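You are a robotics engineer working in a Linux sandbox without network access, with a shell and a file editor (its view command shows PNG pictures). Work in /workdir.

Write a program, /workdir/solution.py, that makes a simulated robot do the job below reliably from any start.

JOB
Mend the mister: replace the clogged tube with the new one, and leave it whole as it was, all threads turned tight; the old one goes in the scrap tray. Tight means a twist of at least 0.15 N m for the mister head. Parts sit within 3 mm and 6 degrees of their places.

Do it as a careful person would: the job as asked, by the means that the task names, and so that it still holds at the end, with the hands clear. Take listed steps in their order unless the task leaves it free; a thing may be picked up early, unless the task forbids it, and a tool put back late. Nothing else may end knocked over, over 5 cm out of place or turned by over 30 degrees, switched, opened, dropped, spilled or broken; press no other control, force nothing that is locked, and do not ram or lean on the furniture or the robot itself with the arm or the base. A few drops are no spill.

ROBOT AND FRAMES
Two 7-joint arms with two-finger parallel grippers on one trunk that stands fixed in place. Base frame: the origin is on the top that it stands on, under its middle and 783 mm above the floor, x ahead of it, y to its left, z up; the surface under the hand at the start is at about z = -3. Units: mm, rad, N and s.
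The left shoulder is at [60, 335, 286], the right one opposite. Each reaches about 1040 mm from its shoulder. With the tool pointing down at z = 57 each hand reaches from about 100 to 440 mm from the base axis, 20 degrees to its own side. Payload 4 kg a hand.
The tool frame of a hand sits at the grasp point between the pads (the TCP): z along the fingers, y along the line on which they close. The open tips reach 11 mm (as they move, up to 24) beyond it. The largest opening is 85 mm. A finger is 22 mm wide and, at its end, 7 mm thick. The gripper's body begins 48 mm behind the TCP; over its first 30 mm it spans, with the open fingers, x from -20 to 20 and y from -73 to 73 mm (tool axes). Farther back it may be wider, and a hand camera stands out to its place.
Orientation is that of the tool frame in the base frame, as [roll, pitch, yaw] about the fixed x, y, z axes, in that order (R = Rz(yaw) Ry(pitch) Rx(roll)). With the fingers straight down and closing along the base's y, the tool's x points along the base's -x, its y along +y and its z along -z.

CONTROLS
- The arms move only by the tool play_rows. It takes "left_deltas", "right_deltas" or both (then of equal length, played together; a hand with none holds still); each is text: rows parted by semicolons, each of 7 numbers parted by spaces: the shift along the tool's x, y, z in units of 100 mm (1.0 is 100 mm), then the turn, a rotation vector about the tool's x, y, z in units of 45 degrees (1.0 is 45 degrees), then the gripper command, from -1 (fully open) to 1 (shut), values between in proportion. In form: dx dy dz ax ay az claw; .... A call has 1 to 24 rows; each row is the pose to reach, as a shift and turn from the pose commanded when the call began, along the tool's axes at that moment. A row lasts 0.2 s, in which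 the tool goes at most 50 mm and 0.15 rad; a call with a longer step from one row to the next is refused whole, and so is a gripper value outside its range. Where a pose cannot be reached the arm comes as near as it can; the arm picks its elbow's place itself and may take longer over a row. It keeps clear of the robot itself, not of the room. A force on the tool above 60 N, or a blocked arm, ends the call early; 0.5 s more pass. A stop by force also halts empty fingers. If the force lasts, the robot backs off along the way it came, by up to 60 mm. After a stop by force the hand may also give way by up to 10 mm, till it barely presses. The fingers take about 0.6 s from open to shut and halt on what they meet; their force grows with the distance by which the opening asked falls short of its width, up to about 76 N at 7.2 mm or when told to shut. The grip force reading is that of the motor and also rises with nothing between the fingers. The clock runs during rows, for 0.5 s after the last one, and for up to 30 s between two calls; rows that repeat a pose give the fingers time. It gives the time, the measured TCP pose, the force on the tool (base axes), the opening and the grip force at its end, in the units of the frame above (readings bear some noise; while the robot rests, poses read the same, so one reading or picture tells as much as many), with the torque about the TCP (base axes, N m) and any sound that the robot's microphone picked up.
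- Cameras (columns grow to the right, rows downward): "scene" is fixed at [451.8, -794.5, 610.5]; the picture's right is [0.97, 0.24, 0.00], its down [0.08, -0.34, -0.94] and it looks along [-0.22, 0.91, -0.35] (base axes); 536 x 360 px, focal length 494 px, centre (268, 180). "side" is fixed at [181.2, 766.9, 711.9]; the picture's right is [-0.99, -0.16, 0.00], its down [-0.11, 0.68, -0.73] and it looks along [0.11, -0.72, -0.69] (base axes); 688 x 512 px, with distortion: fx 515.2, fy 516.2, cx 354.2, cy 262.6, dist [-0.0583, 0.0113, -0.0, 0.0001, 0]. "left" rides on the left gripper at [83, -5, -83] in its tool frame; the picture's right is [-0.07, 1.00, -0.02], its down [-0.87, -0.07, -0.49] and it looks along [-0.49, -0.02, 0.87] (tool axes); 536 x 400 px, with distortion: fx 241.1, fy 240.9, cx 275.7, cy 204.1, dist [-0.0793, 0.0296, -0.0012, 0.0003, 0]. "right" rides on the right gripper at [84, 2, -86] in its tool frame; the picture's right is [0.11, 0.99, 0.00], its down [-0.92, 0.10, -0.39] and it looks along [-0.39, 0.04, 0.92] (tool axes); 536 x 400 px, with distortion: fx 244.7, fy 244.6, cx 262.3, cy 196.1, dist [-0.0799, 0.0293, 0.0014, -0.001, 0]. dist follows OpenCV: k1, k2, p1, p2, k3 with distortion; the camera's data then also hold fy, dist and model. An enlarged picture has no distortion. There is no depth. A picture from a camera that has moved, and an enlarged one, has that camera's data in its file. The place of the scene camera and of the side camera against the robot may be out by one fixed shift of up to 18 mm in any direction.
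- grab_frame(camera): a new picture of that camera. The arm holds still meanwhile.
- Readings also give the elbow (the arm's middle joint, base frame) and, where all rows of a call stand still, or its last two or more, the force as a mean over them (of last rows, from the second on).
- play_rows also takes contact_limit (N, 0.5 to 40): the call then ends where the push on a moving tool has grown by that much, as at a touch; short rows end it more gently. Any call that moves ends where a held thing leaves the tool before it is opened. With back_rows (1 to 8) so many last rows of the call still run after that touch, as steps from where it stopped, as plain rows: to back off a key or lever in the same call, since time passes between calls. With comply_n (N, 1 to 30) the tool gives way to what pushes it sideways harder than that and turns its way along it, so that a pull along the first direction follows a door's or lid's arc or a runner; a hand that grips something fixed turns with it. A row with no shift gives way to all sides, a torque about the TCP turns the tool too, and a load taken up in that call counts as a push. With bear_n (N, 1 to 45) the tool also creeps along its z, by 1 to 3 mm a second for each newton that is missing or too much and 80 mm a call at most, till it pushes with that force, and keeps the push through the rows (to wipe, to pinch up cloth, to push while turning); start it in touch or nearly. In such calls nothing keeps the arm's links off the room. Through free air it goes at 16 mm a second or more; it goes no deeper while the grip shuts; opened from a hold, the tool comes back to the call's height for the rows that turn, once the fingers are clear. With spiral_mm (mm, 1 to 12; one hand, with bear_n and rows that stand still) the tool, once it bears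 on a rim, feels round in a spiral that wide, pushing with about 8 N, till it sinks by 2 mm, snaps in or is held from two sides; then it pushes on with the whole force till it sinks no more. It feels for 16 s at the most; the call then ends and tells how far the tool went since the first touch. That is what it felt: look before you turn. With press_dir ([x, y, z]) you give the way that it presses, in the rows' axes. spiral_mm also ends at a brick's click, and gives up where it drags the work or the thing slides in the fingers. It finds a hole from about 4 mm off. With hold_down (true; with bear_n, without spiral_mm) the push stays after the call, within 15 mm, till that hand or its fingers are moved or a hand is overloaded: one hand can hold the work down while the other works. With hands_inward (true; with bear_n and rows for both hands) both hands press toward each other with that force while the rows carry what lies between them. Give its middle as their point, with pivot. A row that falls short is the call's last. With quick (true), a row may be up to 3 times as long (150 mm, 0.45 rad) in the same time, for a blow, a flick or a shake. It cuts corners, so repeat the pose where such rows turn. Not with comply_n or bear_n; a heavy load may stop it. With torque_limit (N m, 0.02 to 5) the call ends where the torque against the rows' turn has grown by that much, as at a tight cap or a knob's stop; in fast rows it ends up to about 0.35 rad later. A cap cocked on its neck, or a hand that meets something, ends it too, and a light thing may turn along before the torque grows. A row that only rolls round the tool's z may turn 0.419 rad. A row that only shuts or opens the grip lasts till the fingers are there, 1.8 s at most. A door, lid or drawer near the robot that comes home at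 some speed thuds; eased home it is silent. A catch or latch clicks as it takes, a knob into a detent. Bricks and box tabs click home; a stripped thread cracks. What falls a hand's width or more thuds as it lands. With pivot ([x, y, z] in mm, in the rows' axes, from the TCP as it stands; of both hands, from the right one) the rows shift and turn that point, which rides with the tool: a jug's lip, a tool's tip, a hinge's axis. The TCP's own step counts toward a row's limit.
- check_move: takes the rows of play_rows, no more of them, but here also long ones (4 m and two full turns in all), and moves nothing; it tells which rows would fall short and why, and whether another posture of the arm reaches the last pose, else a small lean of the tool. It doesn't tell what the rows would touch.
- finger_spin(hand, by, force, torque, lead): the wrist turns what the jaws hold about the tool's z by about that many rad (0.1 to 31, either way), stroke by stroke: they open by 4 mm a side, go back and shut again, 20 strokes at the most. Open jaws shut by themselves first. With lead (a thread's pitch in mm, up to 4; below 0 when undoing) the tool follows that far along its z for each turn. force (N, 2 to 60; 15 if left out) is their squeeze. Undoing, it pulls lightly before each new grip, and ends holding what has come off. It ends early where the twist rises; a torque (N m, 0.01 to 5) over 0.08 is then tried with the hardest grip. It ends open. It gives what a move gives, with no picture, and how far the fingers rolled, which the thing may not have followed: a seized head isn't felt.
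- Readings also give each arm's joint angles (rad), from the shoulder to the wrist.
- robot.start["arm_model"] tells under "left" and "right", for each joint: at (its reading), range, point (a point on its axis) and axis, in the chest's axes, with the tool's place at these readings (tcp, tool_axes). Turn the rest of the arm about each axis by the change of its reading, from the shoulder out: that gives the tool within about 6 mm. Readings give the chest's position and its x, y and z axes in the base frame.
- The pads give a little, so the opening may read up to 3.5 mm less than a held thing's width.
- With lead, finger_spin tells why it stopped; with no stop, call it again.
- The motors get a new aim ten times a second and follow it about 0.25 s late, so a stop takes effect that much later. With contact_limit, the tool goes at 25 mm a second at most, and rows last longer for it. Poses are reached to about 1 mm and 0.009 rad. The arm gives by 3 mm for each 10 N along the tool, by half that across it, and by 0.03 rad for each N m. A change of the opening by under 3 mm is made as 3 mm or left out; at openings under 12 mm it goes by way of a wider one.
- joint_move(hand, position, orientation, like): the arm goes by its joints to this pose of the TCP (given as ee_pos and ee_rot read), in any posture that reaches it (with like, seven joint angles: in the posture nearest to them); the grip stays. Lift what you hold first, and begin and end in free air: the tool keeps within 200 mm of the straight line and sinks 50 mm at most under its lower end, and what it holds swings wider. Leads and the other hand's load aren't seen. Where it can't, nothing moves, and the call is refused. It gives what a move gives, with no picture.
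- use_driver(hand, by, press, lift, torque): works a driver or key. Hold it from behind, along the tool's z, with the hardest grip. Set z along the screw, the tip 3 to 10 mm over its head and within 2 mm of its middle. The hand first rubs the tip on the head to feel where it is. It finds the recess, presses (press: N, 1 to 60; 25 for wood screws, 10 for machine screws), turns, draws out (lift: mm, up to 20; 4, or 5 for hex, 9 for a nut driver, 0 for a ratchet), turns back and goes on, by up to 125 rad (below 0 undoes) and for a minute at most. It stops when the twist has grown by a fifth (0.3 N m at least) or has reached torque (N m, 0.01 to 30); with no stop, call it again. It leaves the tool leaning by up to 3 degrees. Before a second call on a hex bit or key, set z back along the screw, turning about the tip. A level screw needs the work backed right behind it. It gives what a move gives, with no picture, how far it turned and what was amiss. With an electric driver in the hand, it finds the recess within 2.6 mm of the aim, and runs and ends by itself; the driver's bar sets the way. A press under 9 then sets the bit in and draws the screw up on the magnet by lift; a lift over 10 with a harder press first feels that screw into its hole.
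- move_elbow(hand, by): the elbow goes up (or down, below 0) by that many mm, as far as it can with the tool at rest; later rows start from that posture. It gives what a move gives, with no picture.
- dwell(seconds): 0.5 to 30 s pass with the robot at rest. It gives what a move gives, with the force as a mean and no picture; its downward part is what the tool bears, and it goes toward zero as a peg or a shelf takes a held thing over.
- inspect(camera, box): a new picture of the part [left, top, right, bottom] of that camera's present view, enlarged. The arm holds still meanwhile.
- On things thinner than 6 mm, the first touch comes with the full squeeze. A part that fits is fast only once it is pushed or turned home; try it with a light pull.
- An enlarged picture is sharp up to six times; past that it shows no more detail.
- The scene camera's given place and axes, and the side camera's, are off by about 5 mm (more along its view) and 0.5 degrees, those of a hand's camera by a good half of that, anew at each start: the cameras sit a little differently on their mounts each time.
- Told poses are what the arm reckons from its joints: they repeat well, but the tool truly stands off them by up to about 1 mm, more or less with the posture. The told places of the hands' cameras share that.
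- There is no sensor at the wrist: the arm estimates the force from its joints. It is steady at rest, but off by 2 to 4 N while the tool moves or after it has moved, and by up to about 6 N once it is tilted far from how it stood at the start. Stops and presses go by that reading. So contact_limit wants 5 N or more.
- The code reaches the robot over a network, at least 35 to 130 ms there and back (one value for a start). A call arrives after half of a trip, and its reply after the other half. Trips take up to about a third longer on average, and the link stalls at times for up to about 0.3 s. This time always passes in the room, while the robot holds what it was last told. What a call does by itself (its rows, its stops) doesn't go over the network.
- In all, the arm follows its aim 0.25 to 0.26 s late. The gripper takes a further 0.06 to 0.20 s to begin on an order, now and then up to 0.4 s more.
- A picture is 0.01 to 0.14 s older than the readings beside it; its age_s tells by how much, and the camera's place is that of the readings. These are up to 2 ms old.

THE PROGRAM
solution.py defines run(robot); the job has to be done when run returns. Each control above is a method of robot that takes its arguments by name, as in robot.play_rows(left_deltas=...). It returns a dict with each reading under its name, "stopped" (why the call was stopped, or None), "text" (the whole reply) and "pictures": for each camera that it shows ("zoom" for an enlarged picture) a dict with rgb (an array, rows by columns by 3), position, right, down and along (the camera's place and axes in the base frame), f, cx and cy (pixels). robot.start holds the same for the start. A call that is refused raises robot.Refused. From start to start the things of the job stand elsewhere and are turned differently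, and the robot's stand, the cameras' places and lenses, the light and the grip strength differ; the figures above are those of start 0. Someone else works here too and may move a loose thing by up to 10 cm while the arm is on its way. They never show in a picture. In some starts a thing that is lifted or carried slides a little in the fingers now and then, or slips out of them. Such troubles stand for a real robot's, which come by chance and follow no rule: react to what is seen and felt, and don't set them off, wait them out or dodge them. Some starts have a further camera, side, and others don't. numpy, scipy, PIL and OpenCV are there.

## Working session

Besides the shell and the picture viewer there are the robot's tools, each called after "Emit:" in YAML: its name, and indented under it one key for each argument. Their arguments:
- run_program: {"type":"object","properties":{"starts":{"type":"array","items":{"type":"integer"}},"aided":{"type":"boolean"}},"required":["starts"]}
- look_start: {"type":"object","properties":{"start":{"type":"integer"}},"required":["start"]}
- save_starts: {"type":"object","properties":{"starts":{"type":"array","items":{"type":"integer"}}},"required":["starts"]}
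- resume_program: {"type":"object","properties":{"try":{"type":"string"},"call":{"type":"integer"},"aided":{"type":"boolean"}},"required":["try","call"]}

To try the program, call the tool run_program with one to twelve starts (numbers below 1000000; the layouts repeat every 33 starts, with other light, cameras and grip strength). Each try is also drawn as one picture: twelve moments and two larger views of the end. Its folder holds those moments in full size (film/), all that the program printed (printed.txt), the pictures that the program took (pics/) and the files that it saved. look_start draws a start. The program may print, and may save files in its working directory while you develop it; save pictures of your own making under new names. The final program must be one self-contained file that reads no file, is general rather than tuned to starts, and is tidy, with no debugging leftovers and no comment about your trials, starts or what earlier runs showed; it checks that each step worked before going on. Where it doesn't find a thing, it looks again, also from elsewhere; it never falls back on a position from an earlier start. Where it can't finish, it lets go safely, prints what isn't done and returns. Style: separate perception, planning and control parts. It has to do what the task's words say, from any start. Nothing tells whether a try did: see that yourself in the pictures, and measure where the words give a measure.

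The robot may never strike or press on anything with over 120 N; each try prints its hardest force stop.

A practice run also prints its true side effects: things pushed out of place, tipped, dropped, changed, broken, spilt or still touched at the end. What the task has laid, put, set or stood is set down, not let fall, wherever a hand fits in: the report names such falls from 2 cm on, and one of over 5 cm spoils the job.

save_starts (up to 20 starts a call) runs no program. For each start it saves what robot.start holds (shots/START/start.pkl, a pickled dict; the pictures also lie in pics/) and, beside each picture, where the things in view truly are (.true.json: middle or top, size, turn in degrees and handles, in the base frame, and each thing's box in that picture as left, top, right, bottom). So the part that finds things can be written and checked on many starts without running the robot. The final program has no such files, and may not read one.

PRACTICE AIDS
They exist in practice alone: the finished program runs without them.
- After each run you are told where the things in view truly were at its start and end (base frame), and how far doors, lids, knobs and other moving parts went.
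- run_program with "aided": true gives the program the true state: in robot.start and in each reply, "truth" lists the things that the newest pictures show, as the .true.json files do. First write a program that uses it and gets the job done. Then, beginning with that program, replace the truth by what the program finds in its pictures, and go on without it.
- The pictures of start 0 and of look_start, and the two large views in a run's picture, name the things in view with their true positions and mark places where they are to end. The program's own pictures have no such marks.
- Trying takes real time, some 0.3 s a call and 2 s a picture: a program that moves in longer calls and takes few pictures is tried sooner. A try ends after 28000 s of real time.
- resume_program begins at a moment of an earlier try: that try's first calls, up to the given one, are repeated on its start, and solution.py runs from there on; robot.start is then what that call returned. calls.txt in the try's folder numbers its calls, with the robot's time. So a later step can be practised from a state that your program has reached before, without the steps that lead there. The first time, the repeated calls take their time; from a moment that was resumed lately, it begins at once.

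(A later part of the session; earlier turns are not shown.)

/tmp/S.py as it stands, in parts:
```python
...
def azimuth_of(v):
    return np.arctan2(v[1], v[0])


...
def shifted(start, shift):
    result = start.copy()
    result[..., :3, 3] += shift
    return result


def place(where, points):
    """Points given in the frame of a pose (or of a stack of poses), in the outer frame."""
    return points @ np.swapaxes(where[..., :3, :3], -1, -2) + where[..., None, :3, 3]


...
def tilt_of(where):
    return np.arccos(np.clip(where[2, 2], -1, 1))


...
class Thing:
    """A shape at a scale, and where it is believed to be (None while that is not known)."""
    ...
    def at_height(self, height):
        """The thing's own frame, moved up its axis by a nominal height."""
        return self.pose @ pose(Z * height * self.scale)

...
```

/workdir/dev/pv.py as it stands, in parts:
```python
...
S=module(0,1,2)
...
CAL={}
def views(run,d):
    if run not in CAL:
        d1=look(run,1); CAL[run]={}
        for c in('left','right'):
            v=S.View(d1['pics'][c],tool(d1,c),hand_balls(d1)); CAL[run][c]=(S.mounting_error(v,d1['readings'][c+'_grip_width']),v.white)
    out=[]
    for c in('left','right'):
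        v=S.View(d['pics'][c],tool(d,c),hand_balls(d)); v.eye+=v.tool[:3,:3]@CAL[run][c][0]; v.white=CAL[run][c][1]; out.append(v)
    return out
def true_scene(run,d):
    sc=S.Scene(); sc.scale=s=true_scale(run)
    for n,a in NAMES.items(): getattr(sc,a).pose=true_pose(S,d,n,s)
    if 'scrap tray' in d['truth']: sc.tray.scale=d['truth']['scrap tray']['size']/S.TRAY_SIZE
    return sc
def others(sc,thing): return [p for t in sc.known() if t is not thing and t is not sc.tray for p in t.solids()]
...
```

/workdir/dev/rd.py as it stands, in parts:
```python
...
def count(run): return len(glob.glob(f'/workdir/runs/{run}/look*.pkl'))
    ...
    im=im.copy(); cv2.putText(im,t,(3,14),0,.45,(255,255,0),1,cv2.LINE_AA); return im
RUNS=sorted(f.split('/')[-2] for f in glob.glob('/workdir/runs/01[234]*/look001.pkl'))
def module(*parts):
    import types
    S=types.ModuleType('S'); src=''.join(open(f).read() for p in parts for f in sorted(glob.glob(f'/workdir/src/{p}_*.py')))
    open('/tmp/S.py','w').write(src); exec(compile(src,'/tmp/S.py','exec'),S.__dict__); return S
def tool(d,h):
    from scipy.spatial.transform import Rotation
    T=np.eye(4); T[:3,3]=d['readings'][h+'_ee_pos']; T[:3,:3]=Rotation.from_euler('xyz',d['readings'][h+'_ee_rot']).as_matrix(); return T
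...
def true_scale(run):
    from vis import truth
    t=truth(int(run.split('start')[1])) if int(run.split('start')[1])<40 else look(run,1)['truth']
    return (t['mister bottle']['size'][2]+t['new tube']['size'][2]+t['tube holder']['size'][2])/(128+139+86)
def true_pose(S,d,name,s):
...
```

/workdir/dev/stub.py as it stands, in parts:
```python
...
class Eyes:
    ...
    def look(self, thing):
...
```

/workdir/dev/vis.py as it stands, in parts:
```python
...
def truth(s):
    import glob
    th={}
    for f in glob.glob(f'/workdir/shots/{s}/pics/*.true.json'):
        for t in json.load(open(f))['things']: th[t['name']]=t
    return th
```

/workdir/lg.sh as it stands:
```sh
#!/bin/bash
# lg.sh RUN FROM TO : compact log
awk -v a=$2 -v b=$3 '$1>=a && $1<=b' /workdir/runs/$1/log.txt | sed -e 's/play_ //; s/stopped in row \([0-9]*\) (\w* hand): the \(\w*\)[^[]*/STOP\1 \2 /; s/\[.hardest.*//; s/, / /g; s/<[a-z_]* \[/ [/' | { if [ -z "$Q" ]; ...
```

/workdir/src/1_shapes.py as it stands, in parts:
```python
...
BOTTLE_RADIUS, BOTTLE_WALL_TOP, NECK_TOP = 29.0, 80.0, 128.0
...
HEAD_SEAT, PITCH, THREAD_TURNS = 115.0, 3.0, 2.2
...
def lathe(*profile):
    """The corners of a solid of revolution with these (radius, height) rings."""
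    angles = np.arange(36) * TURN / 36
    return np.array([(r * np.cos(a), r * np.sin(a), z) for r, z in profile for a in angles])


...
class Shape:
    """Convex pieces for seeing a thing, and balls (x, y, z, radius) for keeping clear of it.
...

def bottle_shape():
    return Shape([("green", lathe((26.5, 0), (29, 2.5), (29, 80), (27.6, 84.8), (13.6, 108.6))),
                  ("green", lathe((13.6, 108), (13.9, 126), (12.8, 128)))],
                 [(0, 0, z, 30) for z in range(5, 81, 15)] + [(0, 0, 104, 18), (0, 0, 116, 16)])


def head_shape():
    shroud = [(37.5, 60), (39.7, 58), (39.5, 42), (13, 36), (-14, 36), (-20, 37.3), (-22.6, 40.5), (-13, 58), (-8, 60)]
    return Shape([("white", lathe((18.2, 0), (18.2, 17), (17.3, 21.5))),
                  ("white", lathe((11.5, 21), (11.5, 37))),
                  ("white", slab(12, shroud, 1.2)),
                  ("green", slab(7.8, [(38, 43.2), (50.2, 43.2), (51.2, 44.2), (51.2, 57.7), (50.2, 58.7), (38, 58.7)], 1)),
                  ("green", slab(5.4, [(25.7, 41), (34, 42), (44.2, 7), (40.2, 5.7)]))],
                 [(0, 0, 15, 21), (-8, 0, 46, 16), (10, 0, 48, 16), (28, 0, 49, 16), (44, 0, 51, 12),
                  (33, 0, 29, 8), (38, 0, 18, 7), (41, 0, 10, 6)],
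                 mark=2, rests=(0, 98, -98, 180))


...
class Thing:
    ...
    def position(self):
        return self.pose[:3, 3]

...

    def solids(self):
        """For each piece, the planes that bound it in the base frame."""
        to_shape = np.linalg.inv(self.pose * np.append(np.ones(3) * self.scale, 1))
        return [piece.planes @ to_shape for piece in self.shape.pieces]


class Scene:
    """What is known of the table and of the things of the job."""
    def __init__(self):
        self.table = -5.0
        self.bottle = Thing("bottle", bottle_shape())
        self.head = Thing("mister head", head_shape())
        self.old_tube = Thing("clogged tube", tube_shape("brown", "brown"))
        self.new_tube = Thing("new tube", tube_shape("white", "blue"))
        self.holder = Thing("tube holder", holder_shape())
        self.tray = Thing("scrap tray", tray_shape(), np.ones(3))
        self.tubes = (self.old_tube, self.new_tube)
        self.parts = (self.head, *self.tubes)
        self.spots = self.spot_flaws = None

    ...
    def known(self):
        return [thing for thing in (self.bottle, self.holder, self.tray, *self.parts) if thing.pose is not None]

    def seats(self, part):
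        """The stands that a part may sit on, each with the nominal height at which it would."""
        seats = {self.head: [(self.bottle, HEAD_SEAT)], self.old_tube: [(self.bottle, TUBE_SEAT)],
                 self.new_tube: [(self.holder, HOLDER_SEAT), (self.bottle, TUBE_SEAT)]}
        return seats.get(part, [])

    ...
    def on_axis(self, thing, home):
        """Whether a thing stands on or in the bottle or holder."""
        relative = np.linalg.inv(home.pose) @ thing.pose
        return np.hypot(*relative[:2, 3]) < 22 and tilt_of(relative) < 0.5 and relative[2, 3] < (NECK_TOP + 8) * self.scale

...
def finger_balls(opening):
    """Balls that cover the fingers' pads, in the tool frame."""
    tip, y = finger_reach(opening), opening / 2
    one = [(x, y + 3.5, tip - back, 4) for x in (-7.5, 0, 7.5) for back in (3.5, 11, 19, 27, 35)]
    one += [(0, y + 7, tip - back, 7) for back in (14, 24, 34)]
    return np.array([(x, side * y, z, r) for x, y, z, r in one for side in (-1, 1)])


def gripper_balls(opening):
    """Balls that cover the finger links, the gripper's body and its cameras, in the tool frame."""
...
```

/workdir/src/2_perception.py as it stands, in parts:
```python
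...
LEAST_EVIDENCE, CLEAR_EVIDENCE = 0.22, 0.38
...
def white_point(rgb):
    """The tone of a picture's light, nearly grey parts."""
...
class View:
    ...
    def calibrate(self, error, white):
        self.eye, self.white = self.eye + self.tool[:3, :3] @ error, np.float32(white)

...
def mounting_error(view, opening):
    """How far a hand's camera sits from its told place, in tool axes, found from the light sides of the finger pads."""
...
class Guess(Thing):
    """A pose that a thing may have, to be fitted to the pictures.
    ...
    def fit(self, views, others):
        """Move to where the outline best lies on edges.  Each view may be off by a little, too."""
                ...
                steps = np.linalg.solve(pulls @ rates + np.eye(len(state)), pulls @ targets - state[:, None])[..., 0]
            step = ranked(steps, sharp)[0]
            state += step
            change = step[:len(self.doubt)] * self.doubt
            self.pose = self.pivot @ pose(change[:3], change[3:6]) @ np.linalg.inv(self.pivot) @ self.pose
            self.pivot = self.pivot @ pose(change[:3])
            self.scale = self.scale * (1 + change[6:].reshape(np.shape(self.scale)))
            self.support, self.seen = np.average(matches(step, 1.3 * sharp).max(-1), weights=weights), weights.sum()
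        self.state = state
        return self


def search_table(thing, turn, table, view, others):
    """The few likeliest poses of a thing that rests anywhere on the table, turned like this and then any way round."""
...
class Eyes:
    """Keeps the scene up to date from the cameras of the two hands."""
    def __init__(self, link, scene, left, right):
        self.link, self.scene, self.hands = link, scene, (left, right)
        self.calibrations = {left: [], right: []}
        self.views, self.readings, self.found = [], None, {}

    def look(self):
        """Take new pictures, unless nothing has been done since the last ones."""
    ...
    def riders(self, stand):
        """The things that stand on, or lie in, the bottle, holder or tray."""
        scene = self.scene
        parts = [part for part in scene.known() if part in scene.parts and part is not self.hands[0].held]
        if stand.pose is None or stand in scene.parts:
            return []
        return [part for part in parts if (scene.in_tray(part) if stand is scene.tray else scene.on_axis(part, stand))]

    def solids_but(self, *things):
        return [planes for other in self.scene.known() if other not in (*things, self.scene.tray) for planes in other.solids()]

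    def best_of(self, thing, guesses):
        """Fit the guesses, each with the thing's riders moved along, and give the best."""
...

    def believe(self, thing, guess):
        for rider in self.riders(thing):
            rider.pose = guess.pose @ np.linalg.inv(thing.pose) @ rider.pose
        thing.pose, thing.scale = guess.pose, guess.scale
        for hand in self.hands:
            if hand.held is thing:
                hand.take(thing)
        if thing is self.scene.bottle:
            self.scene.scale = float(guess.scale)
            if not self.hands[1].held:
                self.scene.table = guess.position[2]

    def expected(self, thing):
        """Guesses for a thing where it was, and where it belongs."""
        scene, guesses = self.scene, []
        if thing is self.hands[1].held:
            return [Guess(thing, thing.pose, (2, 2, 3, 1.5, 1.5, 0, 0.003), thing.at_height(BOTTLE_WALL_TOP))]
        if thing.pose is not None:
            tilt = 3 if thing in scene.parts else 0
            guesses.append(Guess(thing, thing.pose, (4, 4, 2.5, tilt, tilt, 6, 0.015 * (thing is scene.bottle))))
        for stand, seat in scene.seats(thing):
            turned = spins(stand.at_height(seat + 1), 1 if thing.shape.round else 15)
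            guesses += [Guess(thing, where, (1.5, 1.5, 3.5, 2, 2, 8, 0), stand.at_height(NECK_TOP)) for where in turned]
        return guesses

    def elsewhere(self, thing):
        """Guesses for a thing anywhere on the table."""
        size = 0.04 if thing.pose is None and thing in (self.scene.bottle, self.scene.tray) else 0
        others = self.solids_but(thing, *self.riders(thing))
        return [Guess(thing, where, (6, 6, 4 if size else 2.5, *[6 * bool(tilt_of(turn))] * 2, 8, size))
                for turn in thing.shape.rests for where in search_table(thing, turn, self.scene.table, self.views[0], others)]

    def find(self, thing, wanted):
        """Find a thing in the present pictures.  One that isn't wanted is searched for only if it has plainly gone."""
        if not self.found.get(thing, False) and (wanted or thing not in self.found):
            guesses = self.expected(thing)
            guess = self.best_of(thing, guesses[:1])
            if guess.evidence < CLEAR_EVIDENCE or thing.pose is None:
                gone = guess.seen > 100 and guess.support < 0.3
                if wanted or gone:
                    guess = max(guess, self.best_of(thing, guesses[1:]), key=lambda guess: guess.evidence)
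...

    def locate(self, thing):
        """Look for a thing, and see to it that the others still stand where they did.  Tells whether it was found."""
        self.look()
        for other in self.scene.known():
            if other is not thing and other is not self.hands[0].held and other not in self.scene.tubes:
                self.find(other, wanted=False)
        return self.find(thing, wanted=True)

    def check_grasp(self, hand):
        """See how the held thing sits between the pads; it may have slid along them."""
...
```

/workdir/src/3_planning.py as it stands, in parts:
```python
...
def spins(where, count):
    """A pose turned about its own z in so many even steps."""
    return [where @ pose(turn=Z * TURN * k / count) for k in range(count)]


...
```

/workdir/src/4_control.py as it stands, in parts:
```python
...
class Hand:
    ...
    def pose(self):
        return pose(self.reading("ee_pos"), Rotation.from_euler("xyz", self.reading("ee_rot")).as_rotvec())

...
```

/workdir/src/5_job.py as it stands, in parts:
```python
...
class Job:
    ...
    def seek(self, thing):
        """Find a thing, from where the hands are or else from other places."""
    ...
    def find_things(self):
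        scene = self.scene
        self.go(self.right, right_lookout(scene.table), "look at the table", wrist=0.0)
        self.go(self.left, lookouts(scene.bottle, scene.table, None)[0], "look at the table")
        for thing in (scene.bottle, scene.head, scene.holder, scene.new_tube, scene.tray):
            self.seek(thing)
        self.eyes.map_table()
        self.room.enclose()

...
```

```bash
cd /workdir && python - <<'E'
s=open('dev/pv.py').read()
s=s.replace("CAL[run][c]=(S.mounting_error(v,d1['readings'][c+'_grip_width']),v.white)","CAL[run][c]=(S.mounting_error(v,d1['readings'][c+'_grip_width']),S.white_point(v.rgb))")
s=s.replace("v.eye+=v.tool[:3,:3]@CAL[run][c][0]; v.white=CAL[run][c][1]; out.append(v)","v.calibrate(*(d['cal'][c=='right'] if 'cal' in d else CAL[run][c])); out.append(v)")
open('dev/pv.py','w').write(s)
E
cat > /tmp/a1.py <<'E'
import sys; sys.path.insert(0,'/workdir/dev')
from pv import *
for run in('015_start14','015_start3'):
    s=true_scale(run); print(run,'s',round(s,3))
    for n in range(2,24):
        d=look(run,n); e=look(run,n+1); B=e['belief']['bottle']; t=d['truth']['mister bottle']; k=e['scale']
        c=S.place(B,np.array([[0,0,64*k]]))[0]
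        print(n,d['thing'][:9],'err',c-t['centre'],'tilt belief',np.degrees(B[:2,2]),'true',t['tilt'],'centre-tool',np.array(t['centre'])-tool(d,'right')[:3,3], 'true c',t['centre'])
    print(tool(d,'right')[:3,2]*10, d['cal'])
E
python /tmp/a1.py
```

```text
015_start14 s 0.929
2 bottle err [-1.2  1.  -0.2] tilt belief [0. 0.] true 0 centre-tool [  0.8  71.4 -17.8] true c [323.0, -6.0, 58.0]
3 mister he err [-0.5  1.9 -2.6] tilt belief [-0.1 -0.1] true 0 centre-tool [  0.2   5.7 -12.7] true c [322.0, -5.0, 58.0]
4 mister he err [-0.3  2.1 -3.1] tilt belief [-0.2 -0.3] true 0 centre-tool [  0.2   5.7 -12.7] true c [322.0, -5.0, 58.0]
5 mister he err [-0.3  0.6 -5.1] tilt belief [-0.5 -0.5] true 0 centre-tool [  0.4   6.1 -11.6] true c [322.0, -4.0, 60.0]
6 mister he err [-0.7  2.  -2.4] tilt belief [-0.5 -0.4] true 0 centre-tool [  0.1   6.  -12.6] true c [322.0, -5.0, 58.0]
7 mister he err [-0.5  1.5 -3.7] tilt belief [-0.5 -0.4] true 0 centre-tool [  0.1   5.9 -11.9] true c [322.0, -5.0, 59.0]
8 mister he err [-0.5  1.5 -3.7] tilt belief [-0.5 -0.4] true 0 centre-tool [  0.5   5.6 -11.7] true c [322.0, -5.0, 59.0]
9 clogged t err [-0.5  1.5 -2.7] tilt belief [-0.5 -0.4] true 0 centre-tool [  0.5   5.6 -12.6] true c [322.0, -5.0, 58.0]
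10 clogged t err [-1.1  1.  -3. ] tilt belief [-0.2  0.8] true 0 centre-tool [  0.4   5.7 -11.7] true c [322.0, -5.0, 59.0]
11 scrap tra err [-1.1  2.1 -1.5] tilt belief [-0.3  0.9] true 0 centre-tool [  0.4   5.6 -11.7] true c [322.0, -5.0, 59.0]
12 clogged t err [-1.1  2.1 -1.5] tilt belief [-0.3  0.9] true 0 centre-tool [  0.4   5.6 -11.7] true c [322.0, -5.0, 59.0]
13 clogged t err [-1.1  2.3 -1.8] tilt belief [-0.3  1.1] true 0 centre-tool [  0.5   5.6 -11.7] true c [322.0, -5.0, 59.0]
14 new tube err [-1.   1.6 -1.2] tilt belief [-0.3  1.3] true 0 centre-tool [  0.5   5.6 -11.7] true c [322.0, -5.0, 59.0]
15 bottle err [-1.   1.3 -0.8] tilt belief [-0.4  0.8] true 0 centre-tool [  0.5   5.7 -11.7] true c [322.0, -5.0, 59.0]
16 new tube err [-1.   1.3 -0.8] tilt belief [-0.4  0.8] true 0 centre-tool [  0.5   5.6 -11.7] true c [322.0, -5.0, 59.0]
17 new tube err [-1.   1.3  0.2] tilt belief [-0.4  0.8] true 0 centre-tool [  0.3   5.8 -12.5] true c [322.0, -5.0, 58.0]
18 mister he err [-0.8  0.6 -1. ] tilt belief [-0.6  0.3] true 0 centre-tool [  0.4   5.8 -12.5] true c [322.0, -5.0, 58.0]
19 bottle err [-1.1  0.9 -1.3] tilt belief [-0.2 -0. ] true 0 centre-tool [  0.4   5.8 -12.5] true c [322.0, -5.0, 58.0]
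20 mister he err [-1.1  0.9 -1.3] tilt belief [-0.2 -0. ] true 0 centre-tool [  0.4   5.8 -12.5] true c [322.0, -5.0, 58.0]
21 bottle err [-1.   0.5 -1.4] tilt belief [-0.3  1. ] true 1 centre-tool [  0.1   6.1 -12. ] true c [322.0, -5.0, 59.0]
22 mister he err [-1.   0.5 -1.4] tilt belief [-0.3  1. ] true 1 centre-tool [  0.1   6.1 -12. ] true c [322.0, -5.0, 59.0]
23 bottle err [-1.3  0.5 -1.2] tilt belief [-0.1  1.7] true 2 centre-tool [  0.4   5.9 -12.1] true c [322.0, -5.0, 59.0]
[-0.3  9.7 -2.4] [array([[-0.2,  0.4,  0.5],
       [ 0.1,  0. ,  4.9]]), array([[ 0.7, -0.6,  2.7],
       [-0. ,  0. ,  4.9]])]
015_start3 s 0.977
2 bottle err [-0.5 -4.5  4.3] tilt belief [0. 0.] true 0 centre-tool [ 14.4  76.  -25.8] true c [340.0, 193.0, 55.0]
3 mister he err [-0.  -3.8  4.3] tilt belief [ 0.1 -0.2] true 0 centre-tool [  1.4  11.  -17.6] true c [340.0, 194.0, 55.0]
4 mister he err [ 0.1 -2.5  3.6] tilt belief [0.1 0.5] true 0 centre-tool [  1.4  11.  -17.6] true c [340.0, 194.0, 55.0]
5 mister he err [-0.3 -1.7  3.5] tilt belief [0.1 0.7] true 0 centre-tool [  1.3  10.3 -17.5] true c [340.0, 193.0, 55.0]
6 mister he err [-0.2 -1.2  3.4] tilt belief [-0.1  0.6] true 0 centre-tool [  1.8  10.4 -17.7] true c [340.0, 193.0, 55.0]
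7 mister he err [ 0.8 -1.3  2.4] tilt belief [-0.1  0.5] true 0 centre-tool [  0.9  10.2 -16.8] true c [339.0, 193.0, 56.0]
8 mister he err [-0.2 -2.3  2.4] tilt belief [-0.1  0.5] true 1 centre-tool [  1.4  10.9 -16.7] true c [340.0, 194.0, 56.0]
9 clogged t err [ 0.2 -1.6  1.4] tilt belief [-0.2 -0.2] true 1 centre-tool [  1.4  10.9 -16.7] true c [340.0, 194.0, 56.0]
10 clogged t err [ 0.4 -1.7  1.9] tilt belief [-0.3 -0.4] true 1 centre-tool [  1.3  10.9 -16.7] true c [340.0, 194.0, 56.0]
11 scrap tra err [ 0.4 -1.9  2.8] tilt belief [-0.1 -0.2] true 1 centre-tool [  1.4  10.9 -16.7] true c [340.0, 194.0, 56.0]
12 clogged t err [ 0.4 -1.9  2.8] tilt belief [-0.1 -0.2] true 1 centre-tool [  1.4  10.9 -16.7] true c [340.0, 194.0, 56.0]
13 clogged t err [ 0.3 -1.9  2.7] tilt belief [-0.1 -0.2] true 0 centre-tool [  1.4  10.9 -16.7] true c [340.0, 194.0, 56.0]
14 new tube err [ 0.2 -1.9  2.6] tilt belief [-0.1 -0.3] true 0 centre-tool [  1.3  10.9 -16.7] true c [340.0, 194.0, 56.0]
15 bottle err [ 0.3 -2.   2.6] tilt belief [-0.1 -0.1] true 0 centre-tool [  1.4  11.  -16.7] true c [340.0, 194.0, 56.0]
16 new tube err [ 0.3 -2.   2.6] tilt belief [-0.1 -0.1] true 0 centre-tool [  1.3  11.  -16.7] true c [340.0, 194.0, 56.0]
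17 new tube err [ 0.5 -2.2  1.6] tilt belief [-0.2 -0.5] true 0 centre-tool [  1.1  11.1 -16.6] true c [340.0, 194.0, 56.0]
18 mister he err [ 0.6 -0.9  1.2] tilt belief [-0.2 -0.5] true 0 centre-tool [  1.1  10.1 -16.6] true c [340.0, 193.0, 56.0]
19 bottle err [ 0.6 -0.9  1.6] tilt belief [-0.2 -0.4] true 0 centre-tool [  1.1  10.2 -16.6] true c [340.0, 193.0, 56.0]
20 mister he err [ 0.6 -0.9  1.6] tilt belief [-0.2 -0.4] true 0 centre-tool [  1.1  10.2 -16.6] true c [340.0, 193.0, 56.0]
21 mister he err [ 0.3 -1.1  2.2] tilt belief [ 0.1 -0. ] true 0 centre-tool [  1.4  10.1 -17.3] true c [341.0, 193.0, 55.0]
22 mister he err [ 0.4 -1.1  1.3] tilt belief [0.2 0.5] true 1 centre-tool [  1.5  10.2 -16.7] true c [341.0, 193.0, 56.0]
23 mister he err [ 0.4 -0.9  1.2] tilt belief [0.2 0.7] true 1 centre-tool [  1.4  10.1 -16.5] true c [341.0, 193.0, 56.0]
[ 1.7  9.6 -2.4] [array([[-0.4,  1.8,  2.1],
       [ 0.1,  0. ,  5. ]]), array([[ 1.5,  3.2, -0.8],
       [ 0. ,  0. ,  4.9]])]
```

```bash
cd /workdir && sed -i "s#runs/01\[234\]\*#runs/01[2345]*#" dev/rd.py && cat > /tmp/a2.py <<'E'
import sys; sys.path.insert(0,'/workdir/dev')
from pv import *
from multiprocessing import Pool
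def one(run):
    s=true_scale(run); out=[]; rng=np.random.default_rng(1)
    for n in range(1,8):
        if n>count(run): break
        d=look(run,n); sc=true_scene(run,d); V=views(run,d); row=[]
        for th in(sc.head,sc.bottle):
            if th.pose is None: row.append([np.nan]*4); continue
            oth=others(sc,th); true=th.pose.copy(); g=S.Thing(th.name,th.shape,s*(1+rng.normal(0,.02)),S.shifted(true,rng.normal(0,2,3)))
            for _ in range(2):
                g=S.Guess(g,g.pose,(4,4,4,0,0,6,0.04)).fit(V,oth)
            h=0 if th is sc.head else 115
            row.append([100*(g.scale/s-1),*(g.at_height(h)[:3,3]-th.at_height(h)[:3,3])])
        out.append(row)
    return run,np.array(out)
if __name__=='__main__':
    with Pool(2) as p: R=p.map(one,RUNS)
    for run,o in R: print(run.ljust(12),'head s%',o[:,0,0],'bottle s%',o[:,1,0])
    A=np.array([o for r,o in R if len(o)==7])
    for k,n in enumerate(('head','bottle')):
        print(n,'mean\n',np.nanmean(A[:,:,k],0).T,'\nsd\n',np.nanstd(A[:,:,k],0).T)
E
time python /tmp/a2.py
```

```text
012_start0   head s% [ 0.5  0.3  0.1  0.4  0.2  0.3 -0.4] bottle s% [ 1.1  0.7  0.4  1.1  0.9  0.5 -0.4]
012_start2   head s% [ 0.6  0.6 -0.2 -0.9  0.  -0.3  1.4] bottle s% [0.9 0.6 0.8 1.7 0.4 0.8 1.2]
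012_start3   head s% [-0.4 -0.   0.  -0.2 -0.  -0.6 -0. ] bottle s% [ 0.2  0.3 -0.1  1.1  0.   0.9  0.2]
013_start1   head s% [-0.6  0.1  0.1 -0.7  0.9  1.7  0.8] bottle s% [ 0.8  0.5 -0.1 -0.2 -0.8 -1.2 -0.7]
013_start10  head s% [ 0.8  0.7  0.5  0.5  0.  -1.   1.1] bottle s% [ 1.1  0.3 -0.9  0.1 -1.2 -1.7 -1.4]
013_start11  head s% [-0.7 -0.1 -0.4 -0.3  0.1 -0.5  0.3] bottle s% [ 0.3 -0.3 -0.6  0.2  0.4  0.4  0.5]
013_start3   head s% [-0.1  0.  -0.1 -0.3  0.9 -1.4  0.7] bottle s% [0.3 0.2 0.4 0.8 0.5 0.4 0.2]
013_start4   head s% [-0.5 -0.8 -1.2 -0.6 -0.1 -0.1  0.9] bottle s% [ 0.7  0.3  0.5  0.3 -0.5 -0.6  0.1]
013_start7   head s% [-0.2 -0.1 -0.2 -0.2 -1.4  0.1  0. ] bottle s% [0.9 0.4 0.3 0.5 1.2 0.8 0.7]
013_start8   head s% [-0.3 -0.4  0.   0.5 -0.   0.4  1.2] bottle s% [ 0.6  0.3 -1.   1.4 -0.3 -0.4 -0.7]
013_start9   head s% [ 0.3  0.3  0.4 -0.1  0.1 -0.6 -1. ] bottle s% [ 1.   1.  -0.   0.5 -0.6 -0.  -0.2]
014_start12  head s% [-1.  -0.9 -0.9 -0.6 -0.4 -1.  -0. ] bottle s% [ 0.4 -0.3 -1.3 -0.1 -0.1 -0.3 -0.4]
014_start14  head s% [ 0.5  0.4  0.7 -0.9 -0.3  0.1  0.5] bottle s% [ 0.2  0.4 -0.5 -0.5 -5.  -3.9 -0.7]
014_start16  head s% [ 0.3 -0.6 -1.2 -0.   0.5  1.8 -0.2] bottle s% [ 0.4 -0.5  0.1  1.3  0.3  0.7  0.8]
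014_start22  head s% [ 0.2  0.  -0.  -0.  -0.1 -0.3  1.2] bottle s% [ 0.7  0.6  0.6  0.7 -1.  -1.4 -1.4]
014_start3   head s% [-0.2  0.  -0.  -0.1  0.5 -5.5  1.7] bottle s% [ 0.3  0.4  0.5  0.9 -0.3 -0.4 -0.1]
014_start5   head s% [-0.5 -0.2 -0.6 -0.3 -0.4 -0.9 -2.4] bottle s% [-0.  -0.  -1.7 -0.5 -1.7 -1.4 -0.9]
015_start14  head s% [ 0.5  0.6  0.9 -0.5 -0.7 -0.6 -0.4] bottle s% [ 0.3  0.4 -1.9 -1.3 -2.4 -1.9 -1.7]
015_start3   head s% [-0.1 -0.1 -0.1  0.3  0.1  0.3 -0. ] bottle s% [0.3 0.2 0.1 1.1 0.6 0.8 0.8]
head mean
 [[-0.1 -0.  -0.1 -0.2 -0.  -0.4  0.3]
 [-0.4 -0.2 -0.1 -0.2 -0.1 -0.7  0.1]
 [ 0.  -0.3 -0.5 -0.4 -0.2 -0.3  0. ]
 [ 0.6  0.8  0.8  0.8  0.5  0.3 -0.5]] 
sd
 [[0.5 0.4 0.5 0.4 0.5 1.4 0.9]
 [0.8 0.8 0.7 0.6 0.7 0.8 1.3]
 [0.6 0.4 0.6 0.6 0.6 0.7 1.1]
 [0.9 0.5 0.6 0.6 0.8 1.4 1.1]]
bottle mean
 [[ 0.6  0.3 -0.2  0.5 -0.5 -0.4 -0.2]
 [-0.1 -0.1 -0.1 -0.  -0.  -0.1  0.1]
 [-0.1 -0.  -0.3  0.2  0.1  0.2  0.2]
 [ 1.2  0.5 -0.1 -0.6 -0.5 -0.6 -0.6]] 
sd
 [[0.3 0.4 0.8 0.7 1.4 1.2 0.8]
 [0.6 0.6 0.5 0.4 0.6 0.5 0.5]
 [0.8 0.8 0.8 0.7 0.8 0.7 0.7]
 [1.1 0.7 1.  1.  1.2 1.2 1. ]]
real	1m8.300s
user	2m4.681s
sys	0m3.571s
```

```bash
cd /workdir && W=200 ./lg.sh 015_start14 137 170; cat > /tmp/a3.py <<'E'
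import sys; sys.path.insert(0,'/workdir/dev')
from pv import *
run='015_start14'; s=true_scale(run)
for n in range(17,25):
    d=look(run,n); e=look(run,n+1); k=e['scale']; t=d['truth']
    H=e['belief']['mister head']; c=S.place(H,np.array([[14.75,0,30]])*k)[0]
    print(n,d['thing'],'head err',c-t['mister head']['centre'],'origin',H[:3,3],'tilt',np.degrees(H[:2,2]),t['mister head']['tilt'],'yaw',round(np.degrees(S.azimuth_of(H[:3,0]))),t['mister head']['yaw'],'neck',S.place(e['belief']['bottle'],np.array([[0,0,128*k]]))[0],'tube',t['new tube']['centre'],'R',tool(d,'right')[:3,3])
E
python /tmp/a3.py
```

```text
137 t 247.1 _keeping<move<settle [1] L [218.9 9.9 124.4] F [0.7 -0.1 -1.3] Mz -0.03 -0.15 w 46.4 q7 -2.7  
138 t 247.9 _keeping<move<settle [1] L [219.2 9.1 125.5] F [1.0 -0.4 -0.5] Mz 0.03 -0.13 w 46.4 q7 -2.7  
139 t 251.3 _keeping<feel<grip [14 8.0] L [219.0 8.8 59.9] F [0.2 1.2 -0.3] Mz -0.12 -0.14 w 46.4 q7 -2.7  
140 t 252.9 _keeping<set_opening<grip [3] L [219.0 8.9 60.0] F [0.8 0.5 1.3] Mz -0.1 -0.12 w 22.2 q7 -2.7  
141 t 254.1 _keeping<move<screw_head_on [3] L [218.7 9.3 125.6] F [1.6 -0.8 -2.1] Mz 0.0 -0.14 w 22.2 q7 -2.7  
142 t 257.8 joint _keeping<swing<travel [] L [286.1 25.5 199.5] F [1.0 -0.5 -1.4] Mz 0.03 -0.14 w 22.2 q7 -1.8  
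143 t 258.9 joint _keeping<swing<travel [] L [319.5 -3.3 204.7] F [0.2 -0.3 -1.1] Mz -0.08 -0.12 w 22.2 q7 -1.7  
144 t 259.8 _keeping<move<settle [1] L [319.4 -3.2 205.6] F [-0.2 0.6 -1.2] Mz -0.1 -0.12 w 22.2 q7 -1.7  
147 t 261.1 _keeping<move<settle [1] L [319.5 -3.5 205.2] F [0.8 0.4 -0.1] Mz -0.05 -0.14 w 22.2 q7 -1.7  
150 t 262.6 _keeping<move<settle [1] L [321.8 -2.2 204.7] F [0.0 0.6 -0.6] Mz -0.09 -0.13 w 22.2 q7 -1.7  
151 t 264.4 _keeping<feel<set_down [6 8.0] L [321.7 -2.3 178.6] F [-0.5 0.9 4.6] Mz -0.12 -0.08 w 22.2 q7 -1.6  
152 t 265.8 _keeping<feel<set_down [9 6] L [321.5 -1.9 178.6] F [-0.3 0.8 -0.5] Mz -0.07 -0.02 w 22.2 q7 -1.6 STOP4 force ["stopped in row 4 (left hand): the force on the tool changed by as much as wa
153 t 283.0 _keeping<feel_round<put_in [3 10 5 [0.03399344971195152 -0.01758157906207025 0.9992673983746119]] L [321.9 0.6 174.0] F [-3.1 -8.6 7.0] Mz -0.14 0.09 w 22.2 q7 -1.6  ['the left tool went s
154 t 284.0 _keeping<move<put_in [2] L [322.8 4.1 198.2] F [0.8 0.1 -2.1] Mz -0.05 -0.04 w 22.2 q7 -1.7  
155 t 285.0 _keeping<travel<go [1] L [322.9 3.7 198.6] F [0.8 0.0 -1.9] Mz -0.09 -0.03 w 22.2 q7 -1.7  
156 t 285.8 _keeping<move<settle [1] L [322.9 3.7 198.7] F [0.8 0.0 -2.0] Mz -0.08 -0.02 w 22.2 q7 -1.7  
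157 t 286.6 _keeping<move<settle [1] L [321.4 -2.7 204.7] F [1.3 0.4 -1.4] Mz -0.07 -0.04 w 22.2 q7 -1.7  
160 t 288.0 _keeping<move<settle [1] L [321.6 0.3 204.8] F [-0.2 -0.6 -0.7] Mz -0.06 -0.02 w 22.2 q7 -1.6  
163 t 289.5 _keeping<move<settle [1] L [322.1 0.1 205.0] F [0.3 0.5 -0.9] Mz -0.05 -0.04 w 22.2 q7 -1.6  
164 t 291.3 _keeping<feel<set_down [6 8.0] L [321.9 -0.8 176.2] F [1.4 0.7 -0.1] Mz 0.03 -0.04 w 22.2 q7 -1.6  
165 t 293.1 _keeping<feel<set_down [9 6] L [322.1 -1.2 174.3] F [0.3 -0.6 -0.3] Mz 0.07 -0.03 w 22.2 q7 -1.6 STOP6 force ["stopped in row 6 (left hand): the force on the tool changed by as much as was
166 t 310.3 _keeping<feel_round<put_in [3 10 5 [0.053973759826109524 -0.010577015453032104 0.9984863344054037]] L [327.6 -3.3 174.4] F [-7.6 3.5 8.5] Mz -0.14 0.04 w 22.2 q7 -1.6  ['the left tool went
167 t 311.3 _keeping<move<put_in [2] L [325.7 0.4 201.2] F [0.2 0.7 -0.6] Mz -0.16 0.02 w 22.2 q7 -1.6  
168 t 312.3 _keeping<travel<go [1] L [325.4 0.2 201.0] F [-0.2 1.0 -0.2] Mz -0.15 0.0 w 22.2 q7 -1.6  
169 t 313.1 _keeping<move<settle [1] L [325.4 0.2 200.9] F [-0.1 1.1 -0.2] Mz -0.13 0.01 w 22.2 q7 -1.6  
170 t 313.9 _keeping<move<settle [1] L [321.4 -0.8 205.0] F [1.8 0.8 -1.6] Mz -0.12 0.02 w 22.2 q7 -1.6  
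17 new tube head err [-0.5 -0.8  0.2] origin [219.6   8.7  -0.6] tilt [-0.2  0.3] 0 yaw -90 90.0 neck [320.6  -2.9 117.5] tube [322.0, -4.0, 73.0] R [321.7 -10.8  70.5]
18 mister head head err [ 91.8 -10.5 145.8] origin [320.5  -4.  145.2] tilt [-0.7  0.4] 0 yaw -128 90.0 neck [320.6  -4.1 116.1] tube [322.0, -4.0, 73.0] R [321.6 -10.8  70.5]
19 bottle head err [-0.2 -0.5  0.3] origin [320.4  -3.7 144.7] tilt [-0.5 -0.1] 1 yaw -128 53.0 neck [320.6  -4.1 115.7] tube [322.0, -4.0, 73.0] R [321.6 -10.8  70.5]
20 mister head head err [ 0.1 -1.2  0.3] origin [320.7  -4.3 144.7] tilt [-0.5 -0.4] 1 yaw -128 53.0 neck [320.6  -4.1 115.7] tube [322.0, -4.0, 73.0] R [321.6 -10.8  70.5]
21 bottle head err [-0.8  0.1  1.6] origin [320.7  -2.5 144.9] tilt [-0.3  0.8] 1 yaw -128 52.0 neck [320.7  -3.4 116.5] tube [322.0, -5.0, 73.0] R [321.9 -11.1  71. ]
22 mister head head err [-1.3 -3.   1.2] origin [320.1  -3.8 145.4] tilt [-0.2  1.1] 2 yaw -128 52.0 neck [320.7  -3.4 116.5] tube [322.0, -5.0, 73.0] R [321.9 -11.1  71. ]
23 bottle head err [-1.4  0.9  0.8] origin [319.9  -2.3 144.9] tilt [0.1 1.8] 2 yaw -128 53.0 neck [320.6  -2.7 116.6] tube [322.0, -4.0, 74.0] R [321.6 -10.9  71.1]
24 mister head head err [ 14.3  15.3 -33.8] origin [317.7  -8.5 111.9] tilt [2.9 4.3] 3 yaw 52 53.0 neck [320.6  -2.7 116.6] tube [322.0, -4.0, 74.0] R [321.7 -10.9  71.1]
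```

```bash
cd /workdir && python - <<'E'
import re
p='src/2_perception.py'; s=open(p).read()
a=s.index("    def believe(self, thing, guess):"); b=s.index("    def locate(self, thing):")
s=s[:a]+'''    def believe(self, thing, guess):
        """Take a guess for the truth; a free thing that leans no more than the fit may err stands upright."""
        where = guess.upright() if tilt_of(guess.pose) < 0.06 and thing is not self.hands[0].held else guess.pose
        for rider in self.riders(thing):
            rider.pose = where @ np.linalg.inv(thing.pose) @ rider.pose
        thing.pose, thing.scale = where, guess.scale
        for hand in self.hands:
            if hand.held is thing:
                hand.take(thing)

    def expected(self, thing):
        """Guesses for a thing where it was, and where it belongs."""
        scene, guesses = self.scene, []
        if thing.pose is not None:
            tilt = 3 if thing in scene.parts else 0
            guesses.append(Guess(thing, thing.pose, (4, 4, 3, tilt, tilt, 6, 0)))
        for stand, seat in scene.seats(thing):
            turned = spins(stand.at_height(seat + 1), 1 if thing.shape.round else 15)
            guesses += [Guess(thing, where, (2, 2, 3.5, 2, 2, 8, 0), stand.at_height(NECK_TOP)) for where in turned]
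        return guesses

    def elsewhere(self, thing):
        """Guesses for a thing anywhere on the table."""
        size = 0.04 if thing.pose is None and thing in (self.scene.bottle, self.scene.tray) else 0
        others = self.solids_but(thing, *self.riders(thing))
        return [Guess(thing, where, (6, 6, self.table_doubt, *[6 * bool(tilt_of(turn))] * 2, 8, size))
                for turn in thing.shape.rests for where in search_table(thing, turn, self.scene.table, self.views[0], others)]

    def find(self, thing, wanted):
        """Find a thing in the present pictures.  One that isn't wanted is followed only if it has plainly moved."""
        if not self.found.get(thing, False) and (wanted or thing not in self.found):
            guesses = self.expected(thing)
            guess = self.best_of(thing, guesses[:1])
            if guess.evidence < CLEAR_EVIDENCE or thing.pose is None:
                gone = guess.seen > 100 and guess.support < 0.3
                if wanted or gone:
                    guess = max(guess, self.best_of(thing, guesses[1:]), key=lambda guess: guess.evidence)
                if (wanted or gone) and guess.evidence < CLEAR_EVIDENCE and thing is not self.hands[1].held:
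                    other = self.best_of(thing, self.elsewhere(thing))
                    if other.evidence > max(guess.evidence, LEAST_EVIDENCE) + 0.05:
                        guess = other
            self.found[thing] = wanted and guess.evidence > LEAST_EVIDENCE
            if self.found[thing] or guess.evidence > CLEAR_EVIDENCE and thing.shift_to(guess.pose) > 7:
                self.believe(thing, guess)
        return self.found[thing]

    def measure(self, *things):
        """Settle the common scale from these things in the present pictures, and the table's height from the bottle."""
        scene = self.scene
        for size in (0.04, 0.04, 0.03, 0):
            guesses = [self.best_of(thing, [Guess(thing, thing.pose, (4, 4, 4, 0, 0, 6, size))]) for thing in things]
            for thing, guess in zip(things, guesses):
                thing.pose = guess.pose
            scene.scale = float(np.mean([guess.scale for guess in guesses]))
        scene.table, self.table_doubt = scene.bottle.position[2], 1.5

'''+s[b:]
s=s.replace("        self.views, self.readings, self.found = [], None, {}\n","        self.views, self.readings, self.found = [], None, {}\n        self.table_doubt = 4.0\n")
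s=s.replace("        self.state = state\n","")
open(p,'w').write(s)
p='src/1_shapes.py'; s=open(p).read()
s=s.replace('''    def solids(self):
        """For each piece''','''    def upright(self):
        """The thing's pose with its tilt taken out, about the middle of its bulkiest piece."""
        middle = pose(self.shape.mark.middle * self.scale)
        return pose((self.pose @ middle)[:3, 3], Z * azimuth_of(self.pose[:3, 0])) @ np.linalg.inv(middle)

    def shift_to(self, where):
        """How far the thing at another pose would stand out from where it is."""
        return cdist(self.balls(where), self.balls(self.pose)).min(1).max()

    def solids(self):
        """For each piece''')
open(p,'w').write(s)
p='src/5_job.py'; s=open(p).read()
s=s.replace('''        for thing in (scene.bottle, scene.head, scene.holder, scene.new_tube, scene.tray):
            self.seek(thing)
''','''        self.seek(scene.bottle)
        self.eyes.measure(scene.bottle)
        self.seek(scene.head)
        self.eyes.measure(scene.bottle, scene.head)
        for thing in (scene.holder, scene.new_tube, scene.tray):
            self.seek(thing)
''')
open(p,'w').write(s)
E
cat > dev/replay.py <<'E'
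"""Replays recorded looks through the real Eyes and reports errors against the truth."""
import sys; sys.path.insert(0,'/workdir/dev')
from pv import *
import time
S=module(0,1,2,3)
class H:
    def __init__(s,side,link): s.side,s.link,s.held,s.grasp=side,link,None,None
    pose=property(lambda s:tool(s.link.d,s.side)); width=property(lambda s:s.link.d['readings'][s.side+'_grip_width'])
    @property
    def balls(s):
        b=np.vstack([S.gripper_balls(s.width),S.finger_balls(s.width)]); b[:,:3]=S.place(s.pose,b[:,:3]); return b
    def take(s,t): s.held,s.grasp=t,np.linalg.inv(s.pose)@t.pose
class L:
    readings=property(lambda s:s.d['readings'])
    def call(s,c,camera): return dict(pictures=s.d['pics'])
def one(run):
    link=L(); sc=S.Scene(); l,r=H('left',link),H('right',link); eyes=S.Eyes(link,sc,l,r); s=true_scale(run); out=[]
    by={t.name:t for t in(sc.bottle,sc.head,sc.holder,sc.tray,*sc.tubes)}; rng=np.random.default_rng(0)
    def err(tag,th,ok=True):
        d=link.d; name={'bottle':'mister bottle'}.get(th.name,th.name); t=d['truth'].get(name)
        if t is None or th.pose is None: return
        T=true_pose(S,d,name,s); h={sc.bottle:128,sc.old_tube:125,sc.new_tube:125}.get(th,0)
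        if t['tilt']>1 and h==125: h=69.5
        k=s if th is not sc.tray else 1
        e=S.place(th.pose,np.array([[0,0,h]])*th.scale)[0]-S.place(T,np.array([[0,0,h*k]]))[0]
        out.append((tag+' '+th.name,run,n,ok,*e,np.degrees(S.tilt_of(th.pose))-t['tilt']))
    n=1; link.d=look(run,1)
    eyes.locate(sc.bottle); eyes.measure(sc.bottle); eyes.locate(sc.head); eyes.measure(sc.bottle,sc.head)
    out.append(('scale table',run,1,True,100*(sc.scale/s-1),0,sc.table-link.d['truth']['mister bottle']['foot_top_z'][0],0))
    for th in(sc.holder,sc.new_tube,sc.tray): eyes.locate(th)
    for th in sc.known(): err('first',th)
    for n in range(2,min(count(run),26)+1):
        prev=link.d; d=link.d=look(run,n); th=by[d['thing']]
        if d['holding'] and not r.held: r.take(sc.bottle)
        l.held=by.get(d['held'])
        for p in sc.parts:
            B=d['belief'].get(p.name)
            if B is not None and p.pose is not None and (p is l.held or p.shift_to(B)>12): p.pose=S.shifted(B,rng.normal(0,1,3))
        if l.held: l.take(l.held)
        if th is l.held: eyes.check_grasp(l); err('held',th)
        else:
            ok=eyes.locate(th); near=th.pose is not None and np.linalg.norm(l.pose[:2,3]-th.position[:2])<12
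            err(('with '+d['held'][:3] if d['held'] else 'over' if near else 'off')+(' on' if th in sc.parts and th.pose is not None and sc.on_axis(th,sc.bottle) else ''),th,ok)
    return out
if __name__=='__main__':
    from multiprocessing import Pool
    import collections
    with Pool(2) as p: R=sum(p.map(one,eval(sys.argv[1]) if len(sys.argv)>1 else RUNS,1),[])
    pickle.dump(R,open('/tmp/replay.pkl','wb')); G=collections.defaultdict(list)
    for r in R: G[r[0]].append(r)
    for k,v in G.items():
        E=np.array([r[4:] for r in v]); w=np.linalg.norm(E[:,:3],axis=1).argmax()
        print(k.ljust(26),len(v),'miss',sum(not r[3] for r in v),'mean',E.mean(0),'sd',E.std(0),'worst',v[w][1:3],E[w])
E
time python dev/replay.py
```

```text
multiprocessing.pool.RemoteTraceback: 
"""
Traceback (most recent call last):
  File "/workdir/dev/replay.py", line 28, in one
    eyes.locate(sc.bottle); eyes.measure(sc.bottle); eyes.locate(sc.head); eyes.measure(sc.bottle,sc.head)
                            ~~~~~~~~~~~~^^^^^^^^^^^
  File "/tmp/S.py", line 665, in measure
    guesses = [self.best_of(thing, [Guess(thing, thing.pose, (4, 4, 4, 0, 0, 6, size))]) for thing in things]
                                    ~~~~~^^^^^^^^^^^^^^^^^^^^^^^^^^^^^^^^^^^^^^^^^^^^^
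  File "/tmp/S.py", line 474, in __init__
    self.pivot = pose(self.balls(where)[:, :3].mean(0)) if pivot is None else pivot
                      ~~~~~~~~~~^^^^^^^
  File "/tmp/S.py", line 215, in balls
    return np.column_stack([place(where, balls[:, :3] * self.scale), balls[:, 3] * np.max(self.scale)])
                            ~~~~~^^^^^^^^^^^^^^^^^^^^^^^^^^^^^^^^^^
  File "/tmp/S.py", line 72, in place
    return points @ np.swapaxes(where[..., :3, :3], -1, -2) + where[..., None, :3, 3]
                                ~~~~~^^^^^^^^^^^^^
TypeError: 'NoneType' object is not subscriptable
"""

The above exception was the direct cause of the following exception:

Traceback (most recent call last):
  File "/workdir/dev/replay.py", line 48, in <module>
    with Pool(2) as p: R=sum(p.map(one,eval(sys.argv[1]) if len(sys.argv)>1 else RUNS,1),[])
                             ~~~~~^^^^^^^^^^^^^^^^^^^^^^^^^^^^^^^^^^^^^^^^^^^^^^^^^^^^^^
TypeError: 'NoneType' object is not subscriptable

real	3m44.451s
user	6m59.666s
sys	0m16.063s
```

```bash
cd /workdir && python - <<'E'
p='src/1_shapes.py'; s=open(p).read()
s=s.replace('''def bottle_shape():
    return Shape([("green", lathe((26.5, 0), (29, 2.5), (29, 80), (27.6, 84.8), (13.6, 108.6))),
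                  ("green", lathe((13.6, 108), (13.9, 126), (12.8, 128)))],
                 [(0, 0, z, 30) for z in range(5, 81, 15)] + [(0, 0, 104, 18), (0, 0, 116, 16)])
''','''def collar():
    return lathe((18.2, 0), (18.2, 17), (17.3, 21.5))


def bottle_shape(capped):
    top = ("white", collar() + Z * HEAD_SEAT) if capped else ("green", lathe((13.6, 108), (13.9, 126), (12.8, 128)))
    return Shape([("green", lathe((26.5, 0), (29, 2.5), (29, 80), (27.6, 84.8), (13.6, 108.6))), top],
                 [(0, 0, z, 30) for z in range(5, 81, 15)] + [(0, 0, 104, 18), (0, 0, 116, 16)])
''').replace('''("white", lathe((18.2, 0), (18.2, 17), (17.3, 21.5))),''','''("white", collar()),''').replace('Thing("bottle", bottle_shape())','Thing("bottle", bottle_shape(capped=False))')
open(p,'w').write(s)
p='src/2_perception.py'; s=open(p).read()
s=s.replace("        self.table_doubt = 4.0\n","")
s=s.replace('''        size = 0.04 if thing.pose is None and thing in (self.scene.bottle, self.scene.tray) else 0
        others = self.solids_but(thing, *self.riders(thing))
        return [Guess(thing, where, (6, 6, self.table_doubt, *[6 * bool(tilt_of(turn))] * 2, 8, size))
                for turn in thing.shape.rests for where in search_table(thing, turn, self.scene.table, self.views[0], others)]
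''','''        scene, others = self.scene, self.solids_but(thing, *self.riders(thing))
        size = 0.04 if not scene.known() or thing is scene.tray and thing.pose is None else 0
        return [Guess(thing, where, (6, 6, 2 if scene.known() else 4, *[6 * bool(tilt_of(turn))] * 2, 8, size))
                for turn in thing.shape.rests for where in search_table(thing, turn, scene.table, self.views[0], others)]
''')
a=s.index("    def measure(self, *things):"); b=s.index("    def locate(self, thing):")
s=s[:a]+'''    def measure_mister(self):
        """Settle the common scale and the table's height from the bottle and the head in the present pictures."""
        scene = self.scene
        things = scene.bottle, scene.head
        for size in (0.04, 0.04, 0.03, 0):
            guesses = [self.best_of(thing, [Guess(thing, thing.pose, (4, 4, 4, 0, 0, 6, size))]) for thing in things]
            for thing, guess in zip(things, guesses):
                thing.pose = guess.pose
            scene.scale = float(np.mean([guess.scale for guess in guesses]))
        scene.table = scene.bottle.position[2]

'''+s[b:]
open(p,'w').write(s)
p='src/5_job.py'; s=open(p).read()
s=s.replace('''        self.seek(scene.bottle)
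        self.eyes.measure(scene.bottle)
        self.seek(scene.head)
        self.eyes.measure(scene.bottle, scene.head)
''','''        if not scene.known():
            mister = Thing("mister", bottle_shape(capped=True))
            self.seek(mister)
            scene.bottle.pose, scene.scale = mister.pose, float(mister.scale)
        self.seek(scene.head)
        self.eyes.measure_mister()
''')
open(p,'w').write(s)
p='dev/replay.py'; s=open(p).read()
s=s.replace("eyes.locate(sc.bottle); eyes.measure(sc.bottle); eyes.locate(sc.head); eyes.measure(sc.bottle,sc.head)","m=S.Thing('mister',S.bottle_shape(True)); assert eyes.locate(m),run; sc.bottle.pose,sc.scale=m.pose,float(m.scale); assert eyes.locate(sc.head),run; eyes.measure_mister()")
s=s.replace("min(count(run),26)+1","min(count(run),int(os.environ.get('N',26)))+1")
open(p,'w').write(s)
E
time N=1 python dev/replay.py 2>&1 | tail -12
```

```text
scale table                19 miss 0 mean [0.2 0.  0.8 0. ] sd [0.4 0.  1.5 0. ] worst ('014_start12', 1) [-0.4  0.   4.7  0. ]
first bottle               19 miss 0 mean [-0.1 -0.2  1.3  0. ] sd [0.6 0.8 1.3 0. ] worst ('014_start12', 1) [-1.  -0.7  4.6  0. ]
first tube holder          19 miss 0 mean [-0.4  0.1  0.7  0. ] sd [0.8 1.  1.5 0. ] worst ('014_start12', 1) [-0.6 -2.3  3.7  0. ]
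first scrap tray           18 miss 0 mean [-0.6  0.6  0.9  0. ] sd [1.3 1.4 1.6 0. ] worst ('013_start11', 1) [ 3.1 -2.4  2.6  0. ]
first mister head          19 miss 0 mean [-0.4  0.   0.3  0. ] sd [0.8 0.6 0.9 0. ] worst ('013_start4', 1) [-1.5  1.  -2.3  0. ]
first new tube             19 miss 0 mean [-0.2 -0.   1.1  0. ] sd [0.8 0.9 1.1 0. ] worst ('014_start12', 1) [-0.4 -2.4  3.6  0. ]
real	1m37.370s
user	2m54.679s
sys	0m8.716s
```

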